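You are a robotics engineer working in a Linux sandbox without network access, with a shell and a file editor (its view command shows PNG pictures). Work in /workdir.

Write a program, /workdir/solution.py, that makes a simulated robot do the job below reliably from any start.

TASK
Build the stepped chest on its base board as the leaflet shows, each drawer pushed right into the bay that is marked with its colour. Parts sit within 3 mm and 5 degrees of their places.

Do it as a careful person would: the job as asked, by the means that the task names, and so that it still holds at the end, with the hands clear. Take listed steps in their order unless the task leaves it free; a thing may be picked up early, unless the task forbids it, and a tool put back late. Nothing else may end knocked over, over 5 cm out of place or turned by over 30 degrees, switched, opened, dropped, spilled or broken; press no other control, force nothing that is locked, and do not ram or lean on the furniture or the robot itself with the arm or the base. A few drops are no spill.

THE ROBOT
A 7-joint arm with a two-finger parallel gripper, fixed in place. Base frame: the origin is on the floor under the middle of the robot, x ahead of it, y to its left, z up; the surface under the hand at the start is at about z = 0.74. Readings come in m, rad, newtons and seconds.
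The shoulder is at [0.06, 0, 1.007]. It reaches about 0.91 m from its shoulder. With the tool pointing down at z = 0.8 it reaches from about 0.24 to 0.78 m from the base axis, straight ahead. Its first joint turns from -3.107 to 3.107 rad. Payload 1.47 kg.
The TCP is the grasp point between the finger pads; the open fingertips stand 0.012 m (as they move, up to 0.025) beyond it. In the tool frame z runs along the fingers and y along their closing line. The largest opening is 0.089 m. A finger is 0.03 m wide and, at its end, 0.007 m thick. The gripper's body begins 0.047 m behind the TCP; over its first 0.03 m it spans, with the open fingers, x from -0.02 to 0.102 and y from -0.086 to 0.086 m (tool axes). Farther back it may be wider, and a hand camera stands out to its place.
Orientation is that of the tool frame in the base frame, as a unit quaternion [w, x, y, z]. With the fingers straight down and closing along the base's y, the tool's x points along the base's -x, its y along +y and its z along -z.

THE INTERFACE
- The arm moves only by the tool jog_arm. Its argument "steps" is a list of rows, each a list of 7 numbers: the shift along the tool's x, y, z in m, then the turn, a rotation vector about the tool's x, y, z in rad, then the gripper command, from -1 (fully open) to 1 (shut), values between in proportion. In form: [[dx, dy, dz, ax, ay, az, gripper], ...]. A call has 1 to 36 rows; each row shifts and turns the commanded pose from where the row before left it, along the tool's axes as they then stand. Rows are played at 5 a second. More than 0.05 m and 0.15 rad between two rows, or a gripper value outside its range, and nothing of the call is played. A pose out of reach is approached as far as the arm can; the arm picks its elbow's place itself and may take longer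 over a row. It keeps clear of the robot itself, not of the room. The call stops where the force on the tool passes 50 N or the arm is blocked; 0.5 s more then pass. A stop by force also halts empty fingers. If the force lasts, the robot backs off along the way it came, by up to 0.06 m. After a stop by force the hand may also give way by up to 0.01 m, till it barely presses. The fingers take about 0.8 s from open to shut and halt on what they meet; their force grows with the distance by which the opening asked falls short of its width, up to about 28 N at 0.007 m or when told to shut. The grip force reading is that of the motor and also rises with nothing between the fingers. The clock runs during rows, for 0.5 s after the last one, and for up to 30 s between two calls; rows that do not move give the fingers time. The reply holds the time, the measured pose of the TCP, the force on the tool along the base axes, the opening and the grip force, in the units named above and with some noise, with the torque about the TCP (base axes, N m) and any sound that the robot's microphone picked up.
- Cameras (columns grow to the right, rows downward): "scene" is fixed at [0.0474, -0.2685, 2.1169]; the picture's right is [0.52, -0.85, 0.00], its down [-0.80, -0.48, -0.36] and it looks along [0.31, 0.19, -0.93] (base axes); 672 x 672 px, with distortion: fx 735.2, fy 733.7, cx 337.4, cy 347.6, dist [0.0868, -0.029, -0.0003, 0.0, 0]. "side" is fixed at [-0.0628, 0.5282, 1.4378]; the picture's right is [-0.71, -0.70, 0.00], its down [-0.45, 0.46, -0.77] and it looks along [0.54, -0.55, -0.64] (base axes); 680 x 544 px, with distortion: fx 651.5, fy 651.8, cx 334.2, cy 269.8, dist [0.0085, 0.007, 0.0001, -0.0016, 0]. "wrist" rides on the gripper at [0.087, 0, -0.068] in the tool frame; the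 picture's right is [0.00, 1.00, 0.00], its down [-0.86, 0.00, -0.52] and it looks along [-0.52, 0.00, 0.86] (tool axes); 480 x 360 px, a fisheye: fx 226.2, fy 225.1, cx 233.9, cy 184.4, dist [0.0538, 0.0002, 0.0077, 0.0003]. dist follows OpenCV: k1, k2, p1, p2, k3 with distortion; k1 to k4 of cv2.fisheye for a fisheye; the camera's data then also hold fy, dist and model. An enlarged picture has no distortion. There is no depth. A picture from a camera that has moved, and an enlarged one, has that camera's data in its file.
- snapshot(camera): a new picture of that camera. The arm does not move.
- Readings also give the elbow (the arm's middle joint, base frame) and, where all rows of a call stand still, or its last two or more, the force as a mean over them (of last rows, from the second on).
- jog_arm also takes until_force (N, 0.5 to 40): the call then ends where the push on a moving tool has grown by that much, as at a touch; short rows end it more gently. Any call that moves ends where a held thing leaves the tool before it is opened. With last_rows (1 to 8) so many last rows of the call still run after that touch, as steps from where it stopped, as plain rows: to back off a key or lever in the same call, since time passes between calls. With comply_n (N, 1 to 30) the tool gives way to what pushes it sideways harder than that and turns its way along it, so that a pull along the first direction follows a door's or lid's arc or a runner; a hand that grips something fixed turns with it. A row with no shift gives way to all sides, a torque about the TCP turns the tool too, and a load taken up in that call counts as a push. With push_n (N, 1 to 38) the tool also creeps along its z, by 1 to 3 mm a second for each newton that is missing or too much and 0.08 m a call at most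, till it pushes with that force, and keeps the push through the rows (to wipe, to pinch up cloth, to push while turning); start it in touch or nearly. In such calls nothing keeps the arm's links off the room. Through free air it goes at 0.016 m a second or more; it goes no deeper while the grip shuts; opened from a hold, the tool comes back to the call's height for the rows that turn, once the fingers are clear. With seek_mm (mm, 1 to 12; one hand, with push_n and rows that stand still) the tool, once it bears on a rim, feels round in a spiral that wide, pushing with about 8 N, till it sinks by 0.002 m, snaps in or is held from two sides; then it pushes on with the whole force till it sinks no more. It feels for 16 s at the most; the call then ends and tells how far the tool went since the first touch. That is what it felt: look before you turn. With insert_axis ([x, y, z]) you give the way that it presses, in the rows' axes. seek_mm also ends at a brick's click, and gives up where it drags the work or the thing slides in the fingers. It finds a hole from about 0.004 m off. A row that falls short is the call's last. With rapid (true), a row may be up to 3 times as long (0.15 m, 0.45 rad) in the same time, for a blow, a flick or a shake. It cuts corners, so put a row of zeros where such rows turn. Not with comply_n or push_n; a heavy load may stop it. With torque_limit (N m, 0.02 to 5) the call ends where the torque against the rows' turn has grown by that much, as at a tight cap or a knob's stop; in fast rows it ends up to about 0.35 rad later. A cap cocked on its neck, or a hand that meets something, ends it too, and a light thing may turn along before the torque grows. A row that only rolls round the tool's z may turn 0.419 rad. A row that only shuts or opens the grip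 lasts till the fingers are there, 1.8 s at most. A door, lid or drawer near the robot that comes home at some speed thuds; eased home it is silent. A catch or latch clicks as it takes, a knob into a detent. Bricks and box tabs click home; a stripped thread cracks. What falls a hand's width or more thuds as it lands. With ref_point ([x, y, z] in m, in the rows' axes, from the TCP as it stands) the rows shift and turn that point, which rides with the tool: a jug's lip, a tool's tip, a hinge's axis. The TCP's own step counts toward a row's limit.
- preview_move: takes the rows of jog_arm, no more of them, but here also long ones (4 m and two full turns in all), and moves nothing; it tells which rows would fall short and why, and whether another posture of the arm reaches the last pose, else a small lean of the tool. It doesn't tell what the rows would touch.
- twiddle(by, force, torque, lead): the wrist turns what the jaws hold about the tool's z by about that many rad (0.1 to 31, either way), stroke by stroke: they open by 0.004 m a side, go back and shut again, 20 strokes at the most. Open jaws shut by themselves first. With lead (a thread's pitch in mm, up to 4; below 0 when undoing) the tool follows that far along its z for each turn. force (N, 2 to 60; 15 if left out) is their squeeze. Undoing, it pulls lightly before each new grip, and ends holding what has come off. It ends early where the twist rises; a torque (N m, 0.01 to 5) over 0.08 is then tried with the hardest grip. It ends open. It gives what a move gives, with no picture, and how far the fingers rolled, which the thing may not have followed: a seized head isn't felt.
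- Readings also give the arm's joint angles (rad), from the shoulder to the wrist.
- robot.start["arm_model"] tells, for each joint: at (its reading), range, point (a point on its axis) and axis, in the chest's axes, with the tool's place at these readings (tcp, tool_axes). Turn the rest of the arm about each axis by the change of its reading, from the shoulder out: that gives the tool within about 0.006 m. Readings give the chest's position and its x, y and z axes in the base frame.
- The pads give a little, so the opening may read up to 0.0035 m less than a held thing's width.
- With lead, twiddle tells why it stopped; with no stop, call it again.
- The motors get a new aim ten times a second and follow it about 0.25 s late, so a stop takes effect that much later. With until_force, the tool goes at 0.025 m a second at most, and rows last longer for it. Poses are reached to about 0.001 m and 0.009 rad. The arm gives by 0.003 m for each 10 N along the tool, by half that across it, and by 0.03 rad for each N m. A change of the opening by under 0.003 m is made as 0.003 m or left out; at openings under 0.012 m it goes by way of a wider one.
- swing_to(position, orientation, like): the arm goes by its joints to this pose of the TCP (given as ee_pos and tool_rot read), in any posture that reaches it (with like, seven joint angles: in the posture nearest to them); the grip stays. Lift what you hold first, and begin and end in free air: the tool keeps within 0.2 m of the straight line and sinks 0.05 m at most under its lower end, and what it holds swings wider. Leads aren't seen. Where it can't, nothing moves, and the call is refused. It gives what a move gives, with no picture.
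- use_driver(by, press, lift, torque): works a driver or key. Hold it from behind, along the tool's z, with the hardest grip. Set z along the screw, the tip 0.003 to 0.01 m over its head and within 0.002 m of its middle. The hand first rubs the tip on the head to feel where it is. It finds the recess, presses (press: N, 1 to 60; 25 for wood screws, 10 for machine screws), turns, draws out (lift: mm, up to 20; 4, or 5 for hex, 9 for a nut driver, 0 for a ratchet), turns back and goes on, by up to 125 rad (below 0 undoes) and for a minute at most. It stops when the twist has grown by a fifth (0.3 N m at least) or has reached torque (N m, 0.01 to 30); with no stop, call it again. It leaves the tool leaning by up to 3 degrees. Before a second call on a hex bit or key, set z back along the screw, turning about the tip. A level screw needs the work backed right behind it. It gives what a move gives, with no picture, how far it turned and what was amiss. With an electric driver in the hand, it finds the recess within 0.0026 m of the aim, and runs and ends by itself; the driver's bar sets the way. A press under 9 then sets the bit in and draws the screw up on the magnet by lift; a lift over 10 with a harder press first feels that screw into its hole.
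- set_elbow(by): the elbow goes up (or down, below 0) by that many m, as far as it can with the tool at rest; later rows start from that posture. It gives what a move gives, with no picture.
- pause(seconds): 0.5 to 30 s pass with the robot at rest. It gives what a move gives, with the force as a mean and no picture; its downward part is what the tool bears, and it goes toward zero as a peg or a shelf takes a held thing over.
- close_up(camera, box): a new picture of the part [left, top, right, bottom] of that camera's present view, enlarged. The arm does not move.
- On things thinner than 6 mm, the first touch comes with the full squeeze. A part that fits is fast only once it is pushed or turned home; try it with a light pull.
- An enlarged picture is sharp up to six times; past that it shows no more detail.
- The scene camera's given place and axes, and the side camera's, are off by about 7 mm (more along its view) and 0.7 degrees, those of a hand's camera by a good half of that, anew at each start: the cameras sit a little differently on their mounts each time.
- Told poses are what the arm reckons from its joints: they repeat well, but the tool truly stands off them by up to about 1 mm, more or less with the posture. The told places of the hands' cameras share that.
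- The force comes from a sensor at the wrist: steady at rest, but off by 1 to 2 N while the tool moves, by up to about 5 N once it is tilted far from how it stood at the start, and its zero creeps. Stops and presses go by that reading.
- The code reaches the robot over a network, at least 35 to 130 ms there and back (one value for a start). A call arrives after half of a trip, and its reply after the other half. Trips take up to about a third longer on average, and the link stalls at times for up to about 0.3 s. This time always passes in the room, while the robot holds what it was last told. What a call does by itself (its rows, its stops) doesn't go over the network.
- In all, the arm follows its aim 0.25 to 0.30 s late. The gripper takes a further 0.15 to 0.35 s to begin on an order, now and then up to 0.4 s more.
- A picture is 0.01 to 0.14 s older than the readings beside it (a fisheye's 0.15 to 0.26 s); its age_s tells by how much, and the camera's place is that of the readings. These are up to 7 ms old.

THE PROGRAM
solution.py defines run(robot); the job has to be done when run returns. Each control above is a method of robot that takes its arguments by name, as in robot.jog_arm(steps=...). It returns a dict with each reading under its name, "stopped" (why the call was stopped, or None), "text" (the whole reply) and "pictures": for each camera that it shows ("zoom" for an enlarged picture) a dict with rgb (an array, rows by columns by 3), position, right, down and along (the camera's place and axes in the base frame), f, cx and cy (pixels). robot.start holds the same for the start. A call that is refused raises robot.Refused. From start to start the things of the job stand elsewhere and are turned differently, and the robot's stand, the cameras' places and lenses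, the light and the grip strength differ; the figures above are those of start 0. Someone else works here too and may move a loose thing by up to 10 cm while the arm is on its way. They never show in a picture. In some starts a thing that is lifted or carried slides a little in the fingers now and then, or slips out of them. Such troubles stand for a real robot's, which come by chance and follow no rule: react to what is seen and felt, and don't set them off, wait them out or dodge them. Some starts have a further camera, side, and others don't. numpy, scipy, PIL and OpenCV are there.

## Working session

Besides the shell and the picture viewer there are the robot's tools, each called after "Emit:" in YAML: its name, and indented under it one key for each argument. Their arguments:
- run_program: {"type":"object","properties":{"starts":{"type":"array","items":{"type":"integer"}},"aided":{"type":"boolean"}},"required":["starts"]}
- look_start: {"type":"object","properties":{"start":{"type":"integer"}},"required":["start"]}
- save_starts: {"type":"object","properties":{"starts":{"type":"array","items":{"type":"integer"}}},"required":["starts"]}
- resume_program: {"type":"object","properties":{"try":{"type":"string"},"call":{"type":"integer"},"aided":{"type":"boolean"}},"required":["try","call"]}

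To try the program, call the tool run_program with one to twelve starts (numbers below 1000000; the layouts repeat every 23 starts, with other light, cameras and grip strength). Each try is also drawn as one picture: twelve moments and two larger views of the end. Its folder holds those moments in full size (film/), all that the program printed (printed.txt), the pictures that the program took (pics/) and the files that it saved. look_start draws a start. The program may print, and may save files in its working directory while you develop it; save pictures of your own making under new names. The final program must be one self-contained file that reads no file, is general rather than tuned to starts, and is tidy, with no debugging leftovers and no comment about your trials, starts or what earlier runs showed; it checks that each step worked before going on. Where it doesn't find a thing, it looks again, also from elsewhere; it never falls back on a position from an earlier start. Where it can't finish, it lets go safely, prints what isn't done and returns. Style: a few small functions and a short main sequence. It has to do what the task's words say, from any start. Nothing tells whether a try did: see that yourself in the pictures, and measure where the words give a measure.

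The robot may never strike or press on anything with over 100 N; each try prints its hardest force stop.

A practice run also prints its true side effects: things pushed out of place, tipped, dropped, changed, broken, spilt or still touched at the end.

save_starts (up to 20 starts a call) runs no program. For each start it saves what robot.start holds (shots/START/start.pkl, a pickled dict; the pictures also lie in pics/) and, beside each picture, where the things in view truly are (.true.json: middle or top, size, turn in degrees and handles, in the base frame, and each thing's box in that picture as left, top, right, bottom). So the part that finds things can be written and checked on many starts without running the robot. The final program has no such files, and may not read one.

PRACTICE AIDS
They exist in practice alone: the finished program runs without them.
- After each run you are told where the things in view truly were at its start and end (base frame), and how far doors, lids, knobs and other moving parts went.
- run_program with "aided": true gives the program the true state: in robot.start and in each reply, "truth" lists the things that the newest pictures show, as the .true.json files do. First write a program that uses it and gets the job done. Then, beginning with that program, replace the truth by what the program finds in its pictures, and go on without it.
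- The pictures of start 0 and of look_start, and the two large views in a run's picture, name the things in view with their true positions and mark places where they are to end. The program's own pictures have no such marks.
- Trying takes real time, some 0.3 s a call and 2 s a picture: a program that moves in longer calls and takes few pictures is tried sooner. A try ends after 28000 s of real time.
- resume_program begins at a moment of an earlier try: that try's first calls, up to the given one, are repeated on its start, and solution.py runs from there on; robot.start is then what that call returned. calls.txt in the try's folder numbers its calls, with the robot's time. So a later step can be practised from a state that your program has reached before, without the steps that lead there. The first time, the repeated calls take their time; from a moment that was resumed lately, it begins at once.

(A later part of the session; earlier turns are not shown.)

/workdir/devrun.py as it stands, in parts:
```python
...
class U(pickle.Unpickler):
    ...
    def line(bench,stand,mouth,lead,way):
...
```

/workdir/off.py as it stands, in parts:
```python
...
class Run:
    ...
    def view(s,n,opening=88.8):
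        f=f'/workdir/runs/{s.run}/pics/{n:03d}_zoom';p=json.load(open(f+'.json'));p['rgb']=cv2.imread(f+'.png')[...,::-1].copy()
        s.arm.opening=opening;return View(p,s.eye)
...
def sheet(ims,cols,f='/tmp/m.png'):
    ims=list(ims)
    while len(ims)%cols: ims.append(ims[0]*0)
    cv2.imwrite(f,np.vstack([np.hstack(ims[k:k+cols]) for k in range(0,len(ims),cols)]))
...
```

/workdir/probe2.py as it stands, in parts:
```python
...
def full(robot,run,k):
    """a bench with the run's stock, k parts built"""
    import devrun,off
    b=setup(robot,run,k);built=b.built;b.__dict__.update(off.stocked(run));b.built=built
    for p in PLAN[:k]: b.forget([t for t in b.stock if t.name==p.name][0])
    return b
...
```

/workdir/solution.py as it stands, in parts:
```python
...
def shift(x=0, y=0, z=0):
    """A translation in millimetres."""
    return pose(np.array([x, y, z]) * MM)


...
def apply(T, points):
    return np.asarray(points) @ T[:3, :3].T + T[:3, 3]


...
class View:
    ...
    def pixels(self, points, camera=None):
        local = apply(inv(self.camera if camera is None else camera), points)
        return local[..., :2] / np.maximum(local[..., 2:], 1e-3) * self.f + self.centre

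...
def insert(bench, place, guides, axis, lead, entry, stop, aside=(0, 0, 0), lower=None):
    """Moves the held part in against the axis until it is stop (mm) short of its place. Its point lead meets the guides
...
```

View /tmp/m.png

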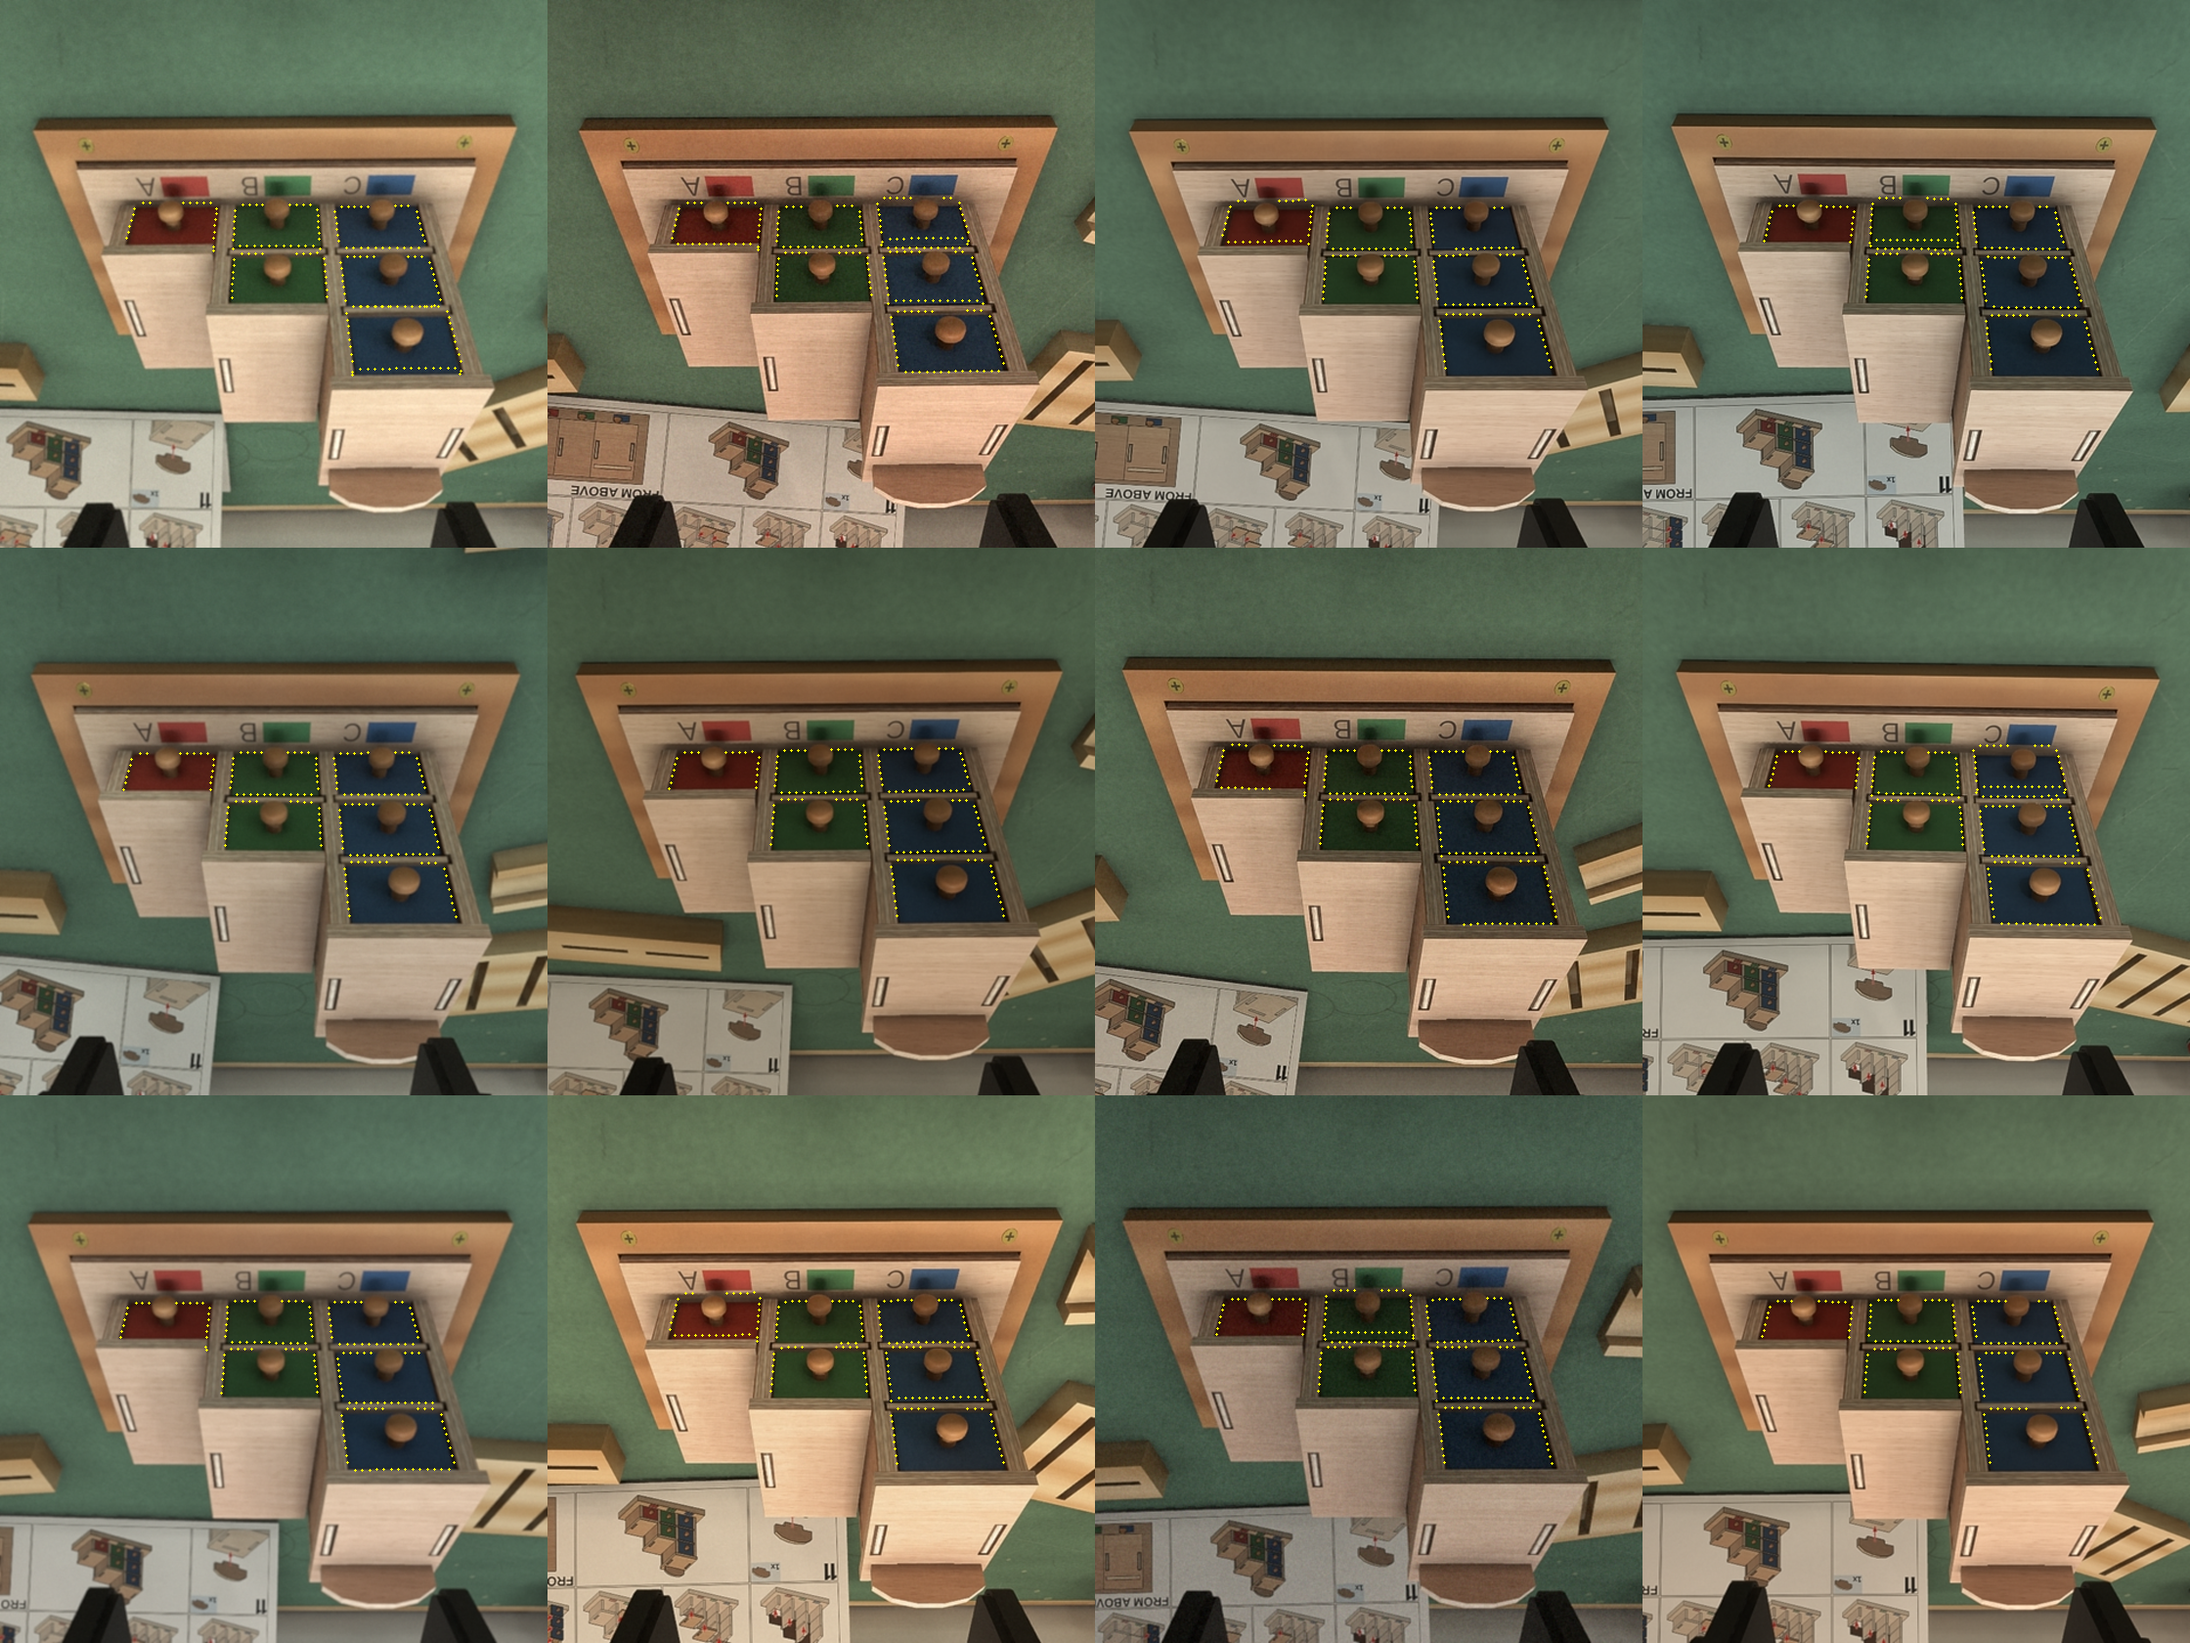

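```bash
cd /workdir && ls runs/094_start95 runs/094_start95/film; ls *.py; sed -n 533,543p solution.py; sed -n 1897,1952p solution.py; sed -n 630,716p solution.py; tail -n 12 runs/094_start104/calls.txt | cut -c1-200
```

```text
runs/094_start95:
calls.txt
film
film.png
pics
printed.txt
solution.py

runs/094_start95/film:
00_0s.png
01_44s.png
02_99s.png
03_147s.png
04_210s.png
05_330s.png
06_463s.png
07_710s.png
08_830s.png
09_970s.png
10_1199s.png
11_1347s.png
bench.py
build.py
cand_089.py
cand_091.py
core.py
dev.py
dev_drop.py
dev_main.py
devrun.py
e1.py
ed.py
fake.py
fallback_038.py
fallback_040.py
fallback_043.py
fallback_046.py
fallback_047.py
fallback_052.py
fallback_055.py
fallback_064.py
fallback_065.py
fallback_070.py
fallback_075.py
fallback_086.py
fallback_090.py
fallback_094.py
final.py
fixedcam.py
fronts.py
g_base.py
g_rest.py
g_up.py
handling.py
hunt.py
lg.py
lg2.py
lg3.py
lint.py
meas.py
mkcp.py
mont.py
off.py
pfit.py
pick.py
plot.py
probe1.py
probe2.py
seq.py
show.py
skills.py
solution.py
t10.py
t100.py
t101.py
t102.py
t103.py
t104.py
t105.py
t106.py
t107.py
t108.py
t109.py
t11.py
t12.py
t13.py
t14.py
t15.py
t16.py
t17.py
t18.py
t19.py
t2.py
t20.py
t21.py
t22.py
t23.py
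t24.py
t25.py
t26.py
t27.py
t28.py
t29.py
t3.py
t30.py
t31.py
t32.py
t33.py
t4.py
t40.py
t41.py
t42.py
t43.py
t44.py
t5.py
t50.py
t51.py
t52.py
t53.py
t54.py
t55.py
t56.py
t57.py
t58.py
t59.py
t6.py
t60.py
t61.py
t62.py
t63.py
t64.py
t65.py
t66.py
t67.py
t68.py
t69.py
t7.py
t70.py
t71.py
t72.py
t73.py
t74.py
t75.py
t76.py
t77.py
t78.py
t79.py
t8.py
t80.py
t81.py
t82.py
t83.py
t84.py
t85.py
t86.py
t87.py
t88.py
t89.py
t9.py
t90.py
t91.py
t92.py
t93.py
t94.py
t95.py
t96.py
t97.py
t98.py
t99.py
t_surv.py
vision.py
def drawer_box():
    edges = ring(-23.3, 23.3, 0, 5.8, 36.9) + posts((-23.3, 23.3), (0, 5.8), 0, 36.9) + along_x(-23.3, 23.3, (0, 5.8), [0])
    edges += along_y((-23.3, 23.3, -19.5, 19.5), 7, 72, [31]) + along_y((-23.3, 23.3), 7, 72, [0])
    edges += along_x(-19.5, 19.5, [72.8], [31]) + along_x(-20, 20, [78.3], (2, 29.3))
    edges += posts((-21.3, 21.3), [78.3], 2, 29.3)
    blocks = [(-23.3, 23.3, 0, 5.8, 0, 36.9), (-23.3, 23.3, 0, 75, 0, 31), (-21.3, 21.3, 0, 78.3, 2, 29.3),
              (-6.5, 6.5, -14, 0, 12, 25)]
    return Shape(edges, blocks, [(-23.3, 23.3, 6, 78, 1), (-19.5, 19.5, 6, 72.8, -1)], 31,
                 handles=((1, X), (2, Y), (1, Z)))


def push_home(bench, part, place, face, distance):
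    """Pushes a part's point face (mm) to its place with the edges of the fingertips.
    At the finished chest the hand leans more, to clear the knobs above."""
    arm, out = bench.arm, bench.chest[:3, :3] @ OUT
    pusher = place @ corner_pinch(face, 20, FRONT, 0.25 if bench.wanted else 0.33).pose
    start = shift(*out * (distance + 22)) @ pusher
    if np.linalg.norm((arm.pose - start)[:3, 3]) > 35 * MM:
        arm.set_opening(20, wait=False)
        arm.travel(start)
    arm.go(start, speed=15, rest=0)
    arm.set_opening(20)
    left = (arm.pose - pusher)[:3, 3] @ out / MM
    for force, enough in ((2.5, 1.2), (2.5, 1.2), (5, 2.5)):
        if left > enough:
            arm.press(-out * left, 3, force)
            left = (arm.pose - pusher)[:3, 3] @ out / MM
    arm.go(shift(*out * (30 + max(left, 0))) @ pusher, speed=10, rest=0)
    arm.set_opening(70)
    if left > 3:
        bench.stock.insert(0, Thing(part.name, part.shape, shift(*out * left) @ place))
        raise Trouble("it does not slide home")


def sticking_out(bench, part, place):
    """How far (mm) such a part sticks out of its bay, if one lies there; it then leaves the stock."""
    for thing in bench.find(part.name):
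        for T in part.shape.alike(thing.pose):
            x, y, z, *turns = step_between(place, T) / MM
            if -62 < y < 3 and np.hypot(x, z) < 4 and np.linalg.norm(turns) < 100:
                bench.forget(thing)
                return -y
    return None


def fit_shelf(bench, part, place):
    distance = sticking_out(bench, part, place)
    if distance is None:
        distance = 20
        take(bench, part, place, [corner_pinch((0, -25.5, -2), 52.8, FRONT, 0.25)], 25)
        insert(bench, place @ shift(z=0.3), bay_sides(bench, place), OUT, (0, 39.5, 3), 80, distance)
        let_go(bench.arm, bench.chest[:3, :3] @ OUT * 25)
    push_home(bench, part, place, SHELF_EDGE, distance)


def fit_drawer(bench, part, place):
    """The fingertips push beside the knob, at a height where the hand clears the boards above."""
    distance, lowest = sticking_out(bench, part, place), part.place[2] == 0
    if distance is None:
        distance = 40 if lowest else 25
        take(bench, part, place, [corner_pinch((0, 19, 15), 46.6, FRONT, 0.25)], 30)
        insert(bench, place @ shift(z=3), bay_sides(bench, place), OUT, (0, 78, 0), 80, distance)
        let_go(bench.arm, bench.chest[:3, :3] @ OUT * 40)
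    push_home(bench, part, place, (0, 0, 28 if lowest and part.place[0] < BAYS[2] else 12), distance)


# ---------------------------------------------------------------- the job
def edge_points(view, shape, T, blockers):
    """Points along the shape's visible edges, with their pixels, the edges' directions and their edges' point counts."""
    ends = view.pixels(apply(T, shape.edges))
    lengths = np.linalg.norm(ends[:, 1] - ends[:, 0], axis=1)
    counts = np.clip(lengths // 7 + (lengths > 5), 0, 60).astype(int)
    edge = np.repeat(np.arange(len(counts)), counts)
    share = np.concatenate([(np.arange(n) + 1) / (n + 1) for n in counts])[:, None]
    points = shape.edges[edge, 0] * (1 - share) + shape.edges[edge, 1] * share
    placed = apply(T, points)
    pixels = view.pixels(placed)
    run = view.pixels(placed + (shape.edges[edge, 1] - shape.edges[edge, 0]) @ T[:3, :3].T * 0.01) - pixels
    run /= np.linalg.norm(run, axis=1, keepdims=True) + 1e-9
    keep = view.inside(pixels) & ~hidden(placed, view.camera[:3, 3], [(T, shape.blocks), view.fingers(), *blockers])
    points, pixels, run, edge = points[keep], pixels[keep], run[keep], edge[keep]
    gap = pixels[:, None] - pixels
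    across = abs(gap[..., 0] * run[:, 1] - gap[..., 1] * run[:, 0])
    crowded = (across < 3) & ((gap ** 2).sum(-1) < 64) & (abs(run @ run.T) > 0.9) & (edge[:, None] > edge)
    keep = ~crowded.any(1)
    return points[keep], pixels[keep], run[keep], np.bincount(edge[keep], minlength=1)[edge[keep]]


def nearest_edge(view, pixels, run, reach):
    """Offset (px) to the clearest edge across each pixel, and that edge's strength.
    Blur spreads the light side of an edge over the dark one, which is allowed for."""
    normal = run[:, ::-1] * [-1, 1]
    across = np.arange(-np.ceil(reach.max()) - 1, np.ceil(reach.max()) + 1.1, 0.5)
    spots = (pixels[:, None, None] + normal[:, None, None] * across[:, None, None]
             + run[:, None, None] * np.arange(-3, 4)[:, None])
    profile = sample(view.smooth, spots).mean(2)
    slope = np.linalg.norm(profile[:, 2:] - profile[:, :-2], axis=-1)
    before, here, after, across = slope[:, :-2], slope[:, 1:-1], slope[:, 2:], across[2:-2]
    peaks = here * (here > before) * (here >= after) * (abs(across) <= reach[:, None])
    pick = np.arange(len(pixels)), (peaks * np.exp(-0.5 * (across / reach[:, None]) ** 2)).argmax(1)
    bend = np.minimum(before - 2 * here + after, -1e-6)[pick]
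    offset, strength = across[pick[1]] + np.clip(0.25 * (before - after)[pick] / bend, -0.5, 0.5), peaks[pick]
    blur = np.clip(np.median((-0.25 * strength / bend)[strength >= np.median(strength)]) - 0.7, 0, 1.2)
    level = profile.sum(-1) + 1
    rise = ((level[:, 3:-1] - level[:, 1:-3]) / level[:, 2:-2])[pick]
    return offset + np.clip(2.5 * blur * rise, -0.8, 0.8), strength, normal


def refine(views, shape, T, spread, reaches=(3, 2, 1.2, 0.7, 0.5, 0.5), blockers=(), pivot=(0, 0, 0)):
    """Fits the shape's edges to the pictures. spread: how far (mm, mrad) the pose may be off, about the pivot.
    Returns the pose and the share of its visible edges that the pictures bear out."""
    start, step, support = T @ pose(pivot), np.zeros(6), 0.0
    for reach in reaches:
        slopes, misses, strengths, counts = [], [], [], []
        for view in views:
            points, pixels, run, count = edge_points(view, shape, T, blockers)
            if len(points):
                to_camera = inv(view.camera) @ T
                scale = view.f / apply(to_camera, points)[:, 2] * MM
                offset, strength, normal = nearest_edge(view, pixels, run, np.maximum(reach * scale, 1.5))
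                push = np.c_[normal, -(normal * (pixels - view.centre)).sum(1) / view.f] @ to_camera[:3, :3]
                slopes.append(np.c_[push, np.cross(points - pivot, push)])
                misses.append(offset / scale)
                strengths.append(strength)
                counts.append(count)
        if sum(map(len, misses)) < 12:
            return T, 0.0
        J, miss, strength, count = map(np.concatenate, (slopes, misses, strengths, counts))
        change, stiffness = np.zeros(6), np.diag(1 / np.square(spread))
        worth = 1 / (0.25 ** 2 + count * 0.15 ** 2)
        for width in np.array([1, 0.5, 0.3, 0.3, 0.3]) * reach:
            left = miss - J @ change
            weight = worth * np.minimum(strength / 0.5, 1) ** 2 / (1 + (left / width) ** 2) ** 2
            change = np.linalg.solve((J.T * weight) @ J + stiffness, (J.T * weight) @ miss - stiffness @ step)
        step += change
        T = start @ step_pose(step * MM) @ inv(pose(pivot))
        support = float(np.average((strength > 0.15) & (abs(miss - J @ change) < 0.7 * reach), weights=worth))
    return T, support


def evidence(view, shape, T, blockers):
    """How clearly the picture shows the shape's edges: a sum over them, so that hiding faint edges gains nothing."""
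    _, pixels, run, count = edge_points(view, shape, T, blockers)
    if len(pixels) < 12:
        return -np.inf
    offset, strength, _ = nearest_edge(view, pixels, run, np.full(len(pixels), 2))
    return ((np.minimum(strength, 1) * np.exp(-(offset / 1.5) ** 2) - 0.3) / (0.5 + count)).sum()


def best_of(fits):
    return max(fits, key=lambda fit: fit[1])


FREE = (20, 20, 20, 50, 50, 100)
859 1526.6 s jog_arm
860 1527.5 s swing_to
861 1529.1 s jog_arm
862 1535.3 s jog_arm
863 1536.2 s jog_arm
864 1537.6 s jog_arm
865 1540.4 s jog_arm
866 1541.8 s jog_arm
867 1543.8 s jog_arm
868 1546.4 s jog_arm
869 1550.0 s swing_to
870 1551.1 s jog_arm
```

```bash
cd /workdir && cat > /tmp/knobs.py <<'E'
import sys
sys.path.insert(0,'/workdir')
from off import *
import solution as S
K=8
xs=np.arange(-12,12,1/K);ys=np.arange(-26,2,1/K)
rows=[]
for k in range(95,107):
    R=Run(f'094_start{k}');v=R.view(R.ns[-1],70);row=[]
    for p in S.PLAN:
        if p.shape is not S.DRAWER: continue
        T=R.chest@shift(*p.place)
        g=np.stack([*np.meshgrid(xs,ys),np.full((len(ys),len(xs)),18.5)],-1)*1e-3
        px=v.pixels(apply(T,g.reshape(-1,3))).reshape(len(ys),len(xs),2).astype(np.float32)
        im=cv2.remap(v.rgb[...,::-1].copy(),px[...,0],px[...,1],cv2.INTER_CUBIC).astype(np.float32)
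        row.append(np.clip(im*200/np.percentile(im,99),0,255).astype(np.uint8))
    rows.append(row)
rows=np.array(rows)
print('shift of each knob against the same knob averaged over the 12 tries (mm; y<0 = sticks out): blue low,mid,top | green low,top | red')
def grad(im):
    g=cv2.GaussianBlur(im.astype(np.float32),(0,0),3);return g[...,2]
res=np.zeros((12,6,2))
for j in range(6):
    m=np.median([grad(r) for r in rows[:,j]],0).astype(np.float32)
    t=m[6*K:-7*K,4*K:-4*K]
    for i in range(12):
        c=cv2.matchTemplate(grad(rows[i,j]),t,cv2.TM_CCOEFF_NORMED);y,x=np.unravel_index(c.argmax(),c.shape)
        res[i,j]=(x/K-4,y/K-6)
for i in range(12): print(95+i,' '.join(f'({a:+.1f},{b:+.1f})' for a,b in res[i]))
ims=[]
for j in range(6):
    for i in range(12):
        im=rows[i,j].copy()
        for y in (-20,-17,-14): cv2.line(im,(0,int((y+26)*K)),(im.shape[1],int((y+26)*K)),(0,255,255),1)
        ims.append(cv2.copyMakeBorder(im,1,1,1,1,0))
sheet(ims,12,'/tmp/k.png')
E
time python /tmp/knobs.py
```

```text
shift of each knob against the same knob averaged over the 12 tries (mm; y<0 = sticks out): blue low,mid,top | green low,top | red
95 (+0.4,-0.1) (+0.0,-0.5) (-0.2,+0.0) (+0.0,-0.5) (-0.2,-0.2) (+0.0,-0.2)
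96 (-0.6,-0.1) (+0.2,-0.1) (+0.1,+0.1) (-0.2,-0.1) (-0.6,-0.1) (-0.5,-0.2)
97 (-0.9,+1.0) (-0.2,+1.4) (-0.1,+1.1) (-0.1,+1.4) (-0.1,+1.2) (-0.4,+1.5)
98 (-0.6,+0.0) (-0.4,+0.4) (-0.2,-0.2) (+0.0,+0.1) (+0.2,+0.0) (-0.4,+0.0)
99 (+0.4,+0.0) (+0.4,-0.9) (+0.1,+0.2) (+0.1,+0.1) (+0.4,+0.2) (+0.5,-0.4)
100 (-0.1,+0.4) (+0.0,-0.1) (+0.0,+0.1) (-0.2,+0.5) (+0.2,+0.4) (-0.2,+0.4)
101 (+0.1,-0.4) (+0.1,-0.9) (-0.2,-0.8) (+0.2,-0.1) (-0.4,-0.5) (+0.1,-0.4)
102 (-0.4,-0.4) (+0.4,+0.0) (+0.4,+0.0) (-0.1,-0.5) (+0.2,-0.6) (+0.1,-0.9)
103 (+0.1,+0.0) (-0.9,-0.4) (+0.1,-0.4) (-0.4,-0.2) (-0.4,-0.1) (-0.4,-0.2)
104 (+0.6,+0.6) (-0.2,+0.1) (-0.8,+0.1) (+0.5,+0.9) (+0.0,+0.0) (+0.2,+1.0)
105 (+0.0,-0.2) (+0.0,+0.0) (+0.1,-0.1) (+0.0,-0.1) (+0.1,-0.4) (+0.5,-0.5)
106 (+1.8,+0.9) (+1.6,+1.2) (+1.4,+0.9) (+2.0,+0.5) (+2.0,+0.6) (+2.1,+0.9)
real	0m1.477s
user	0m1.546s
sys	0m0.102s
```

View /tmp/k.png

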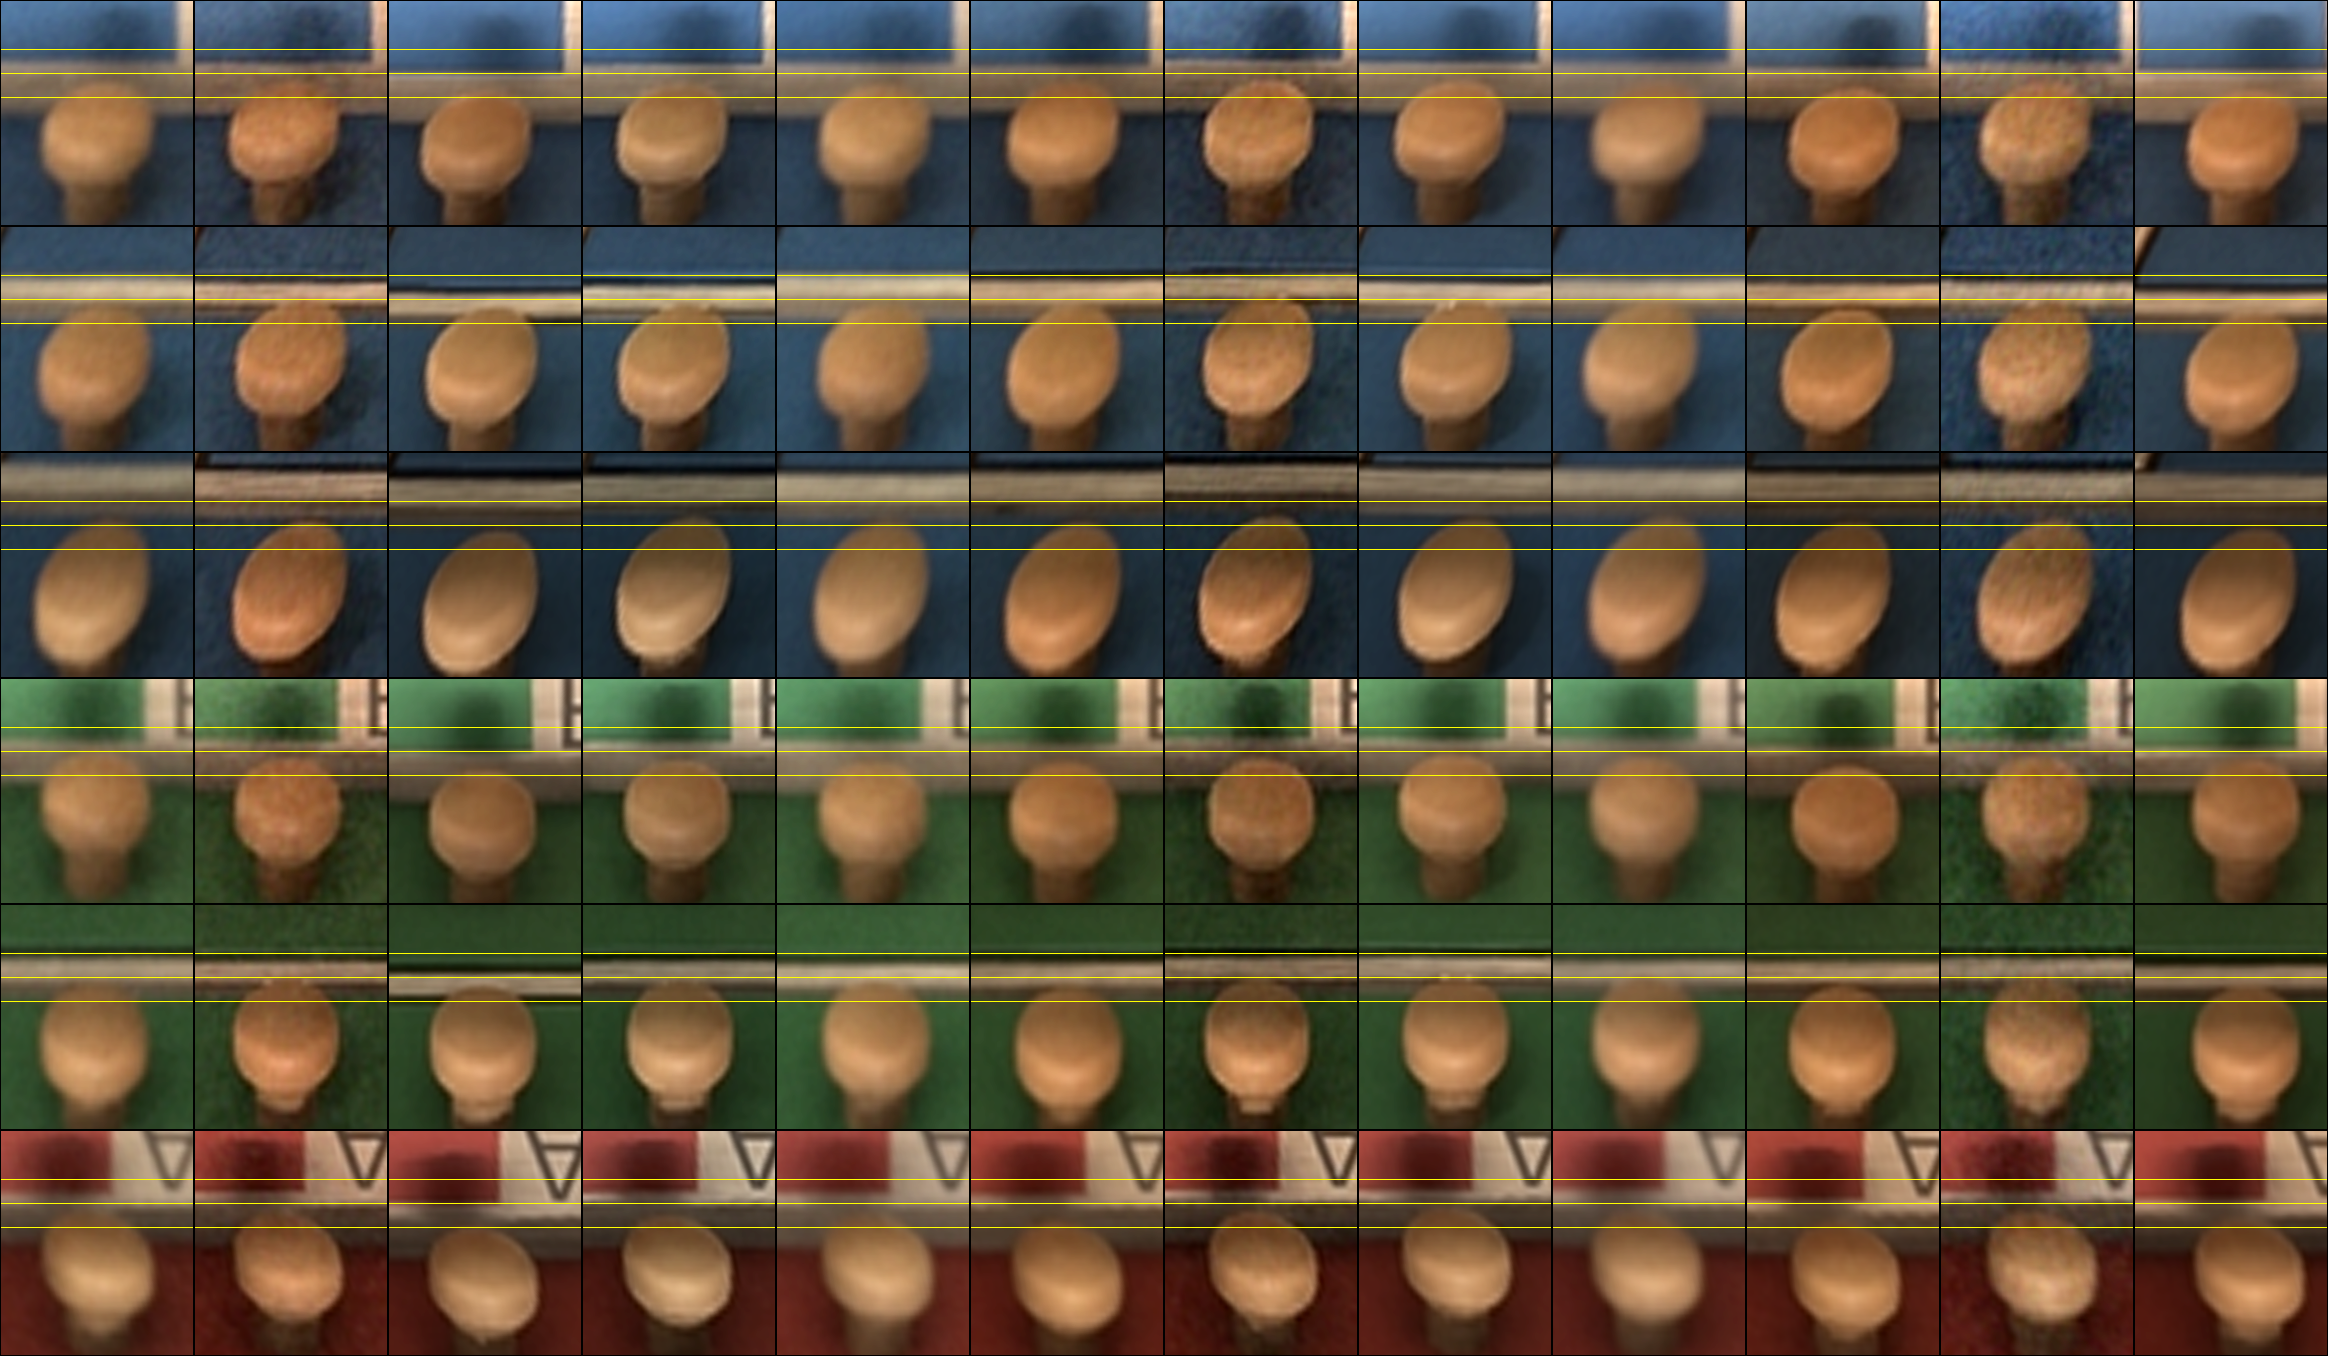

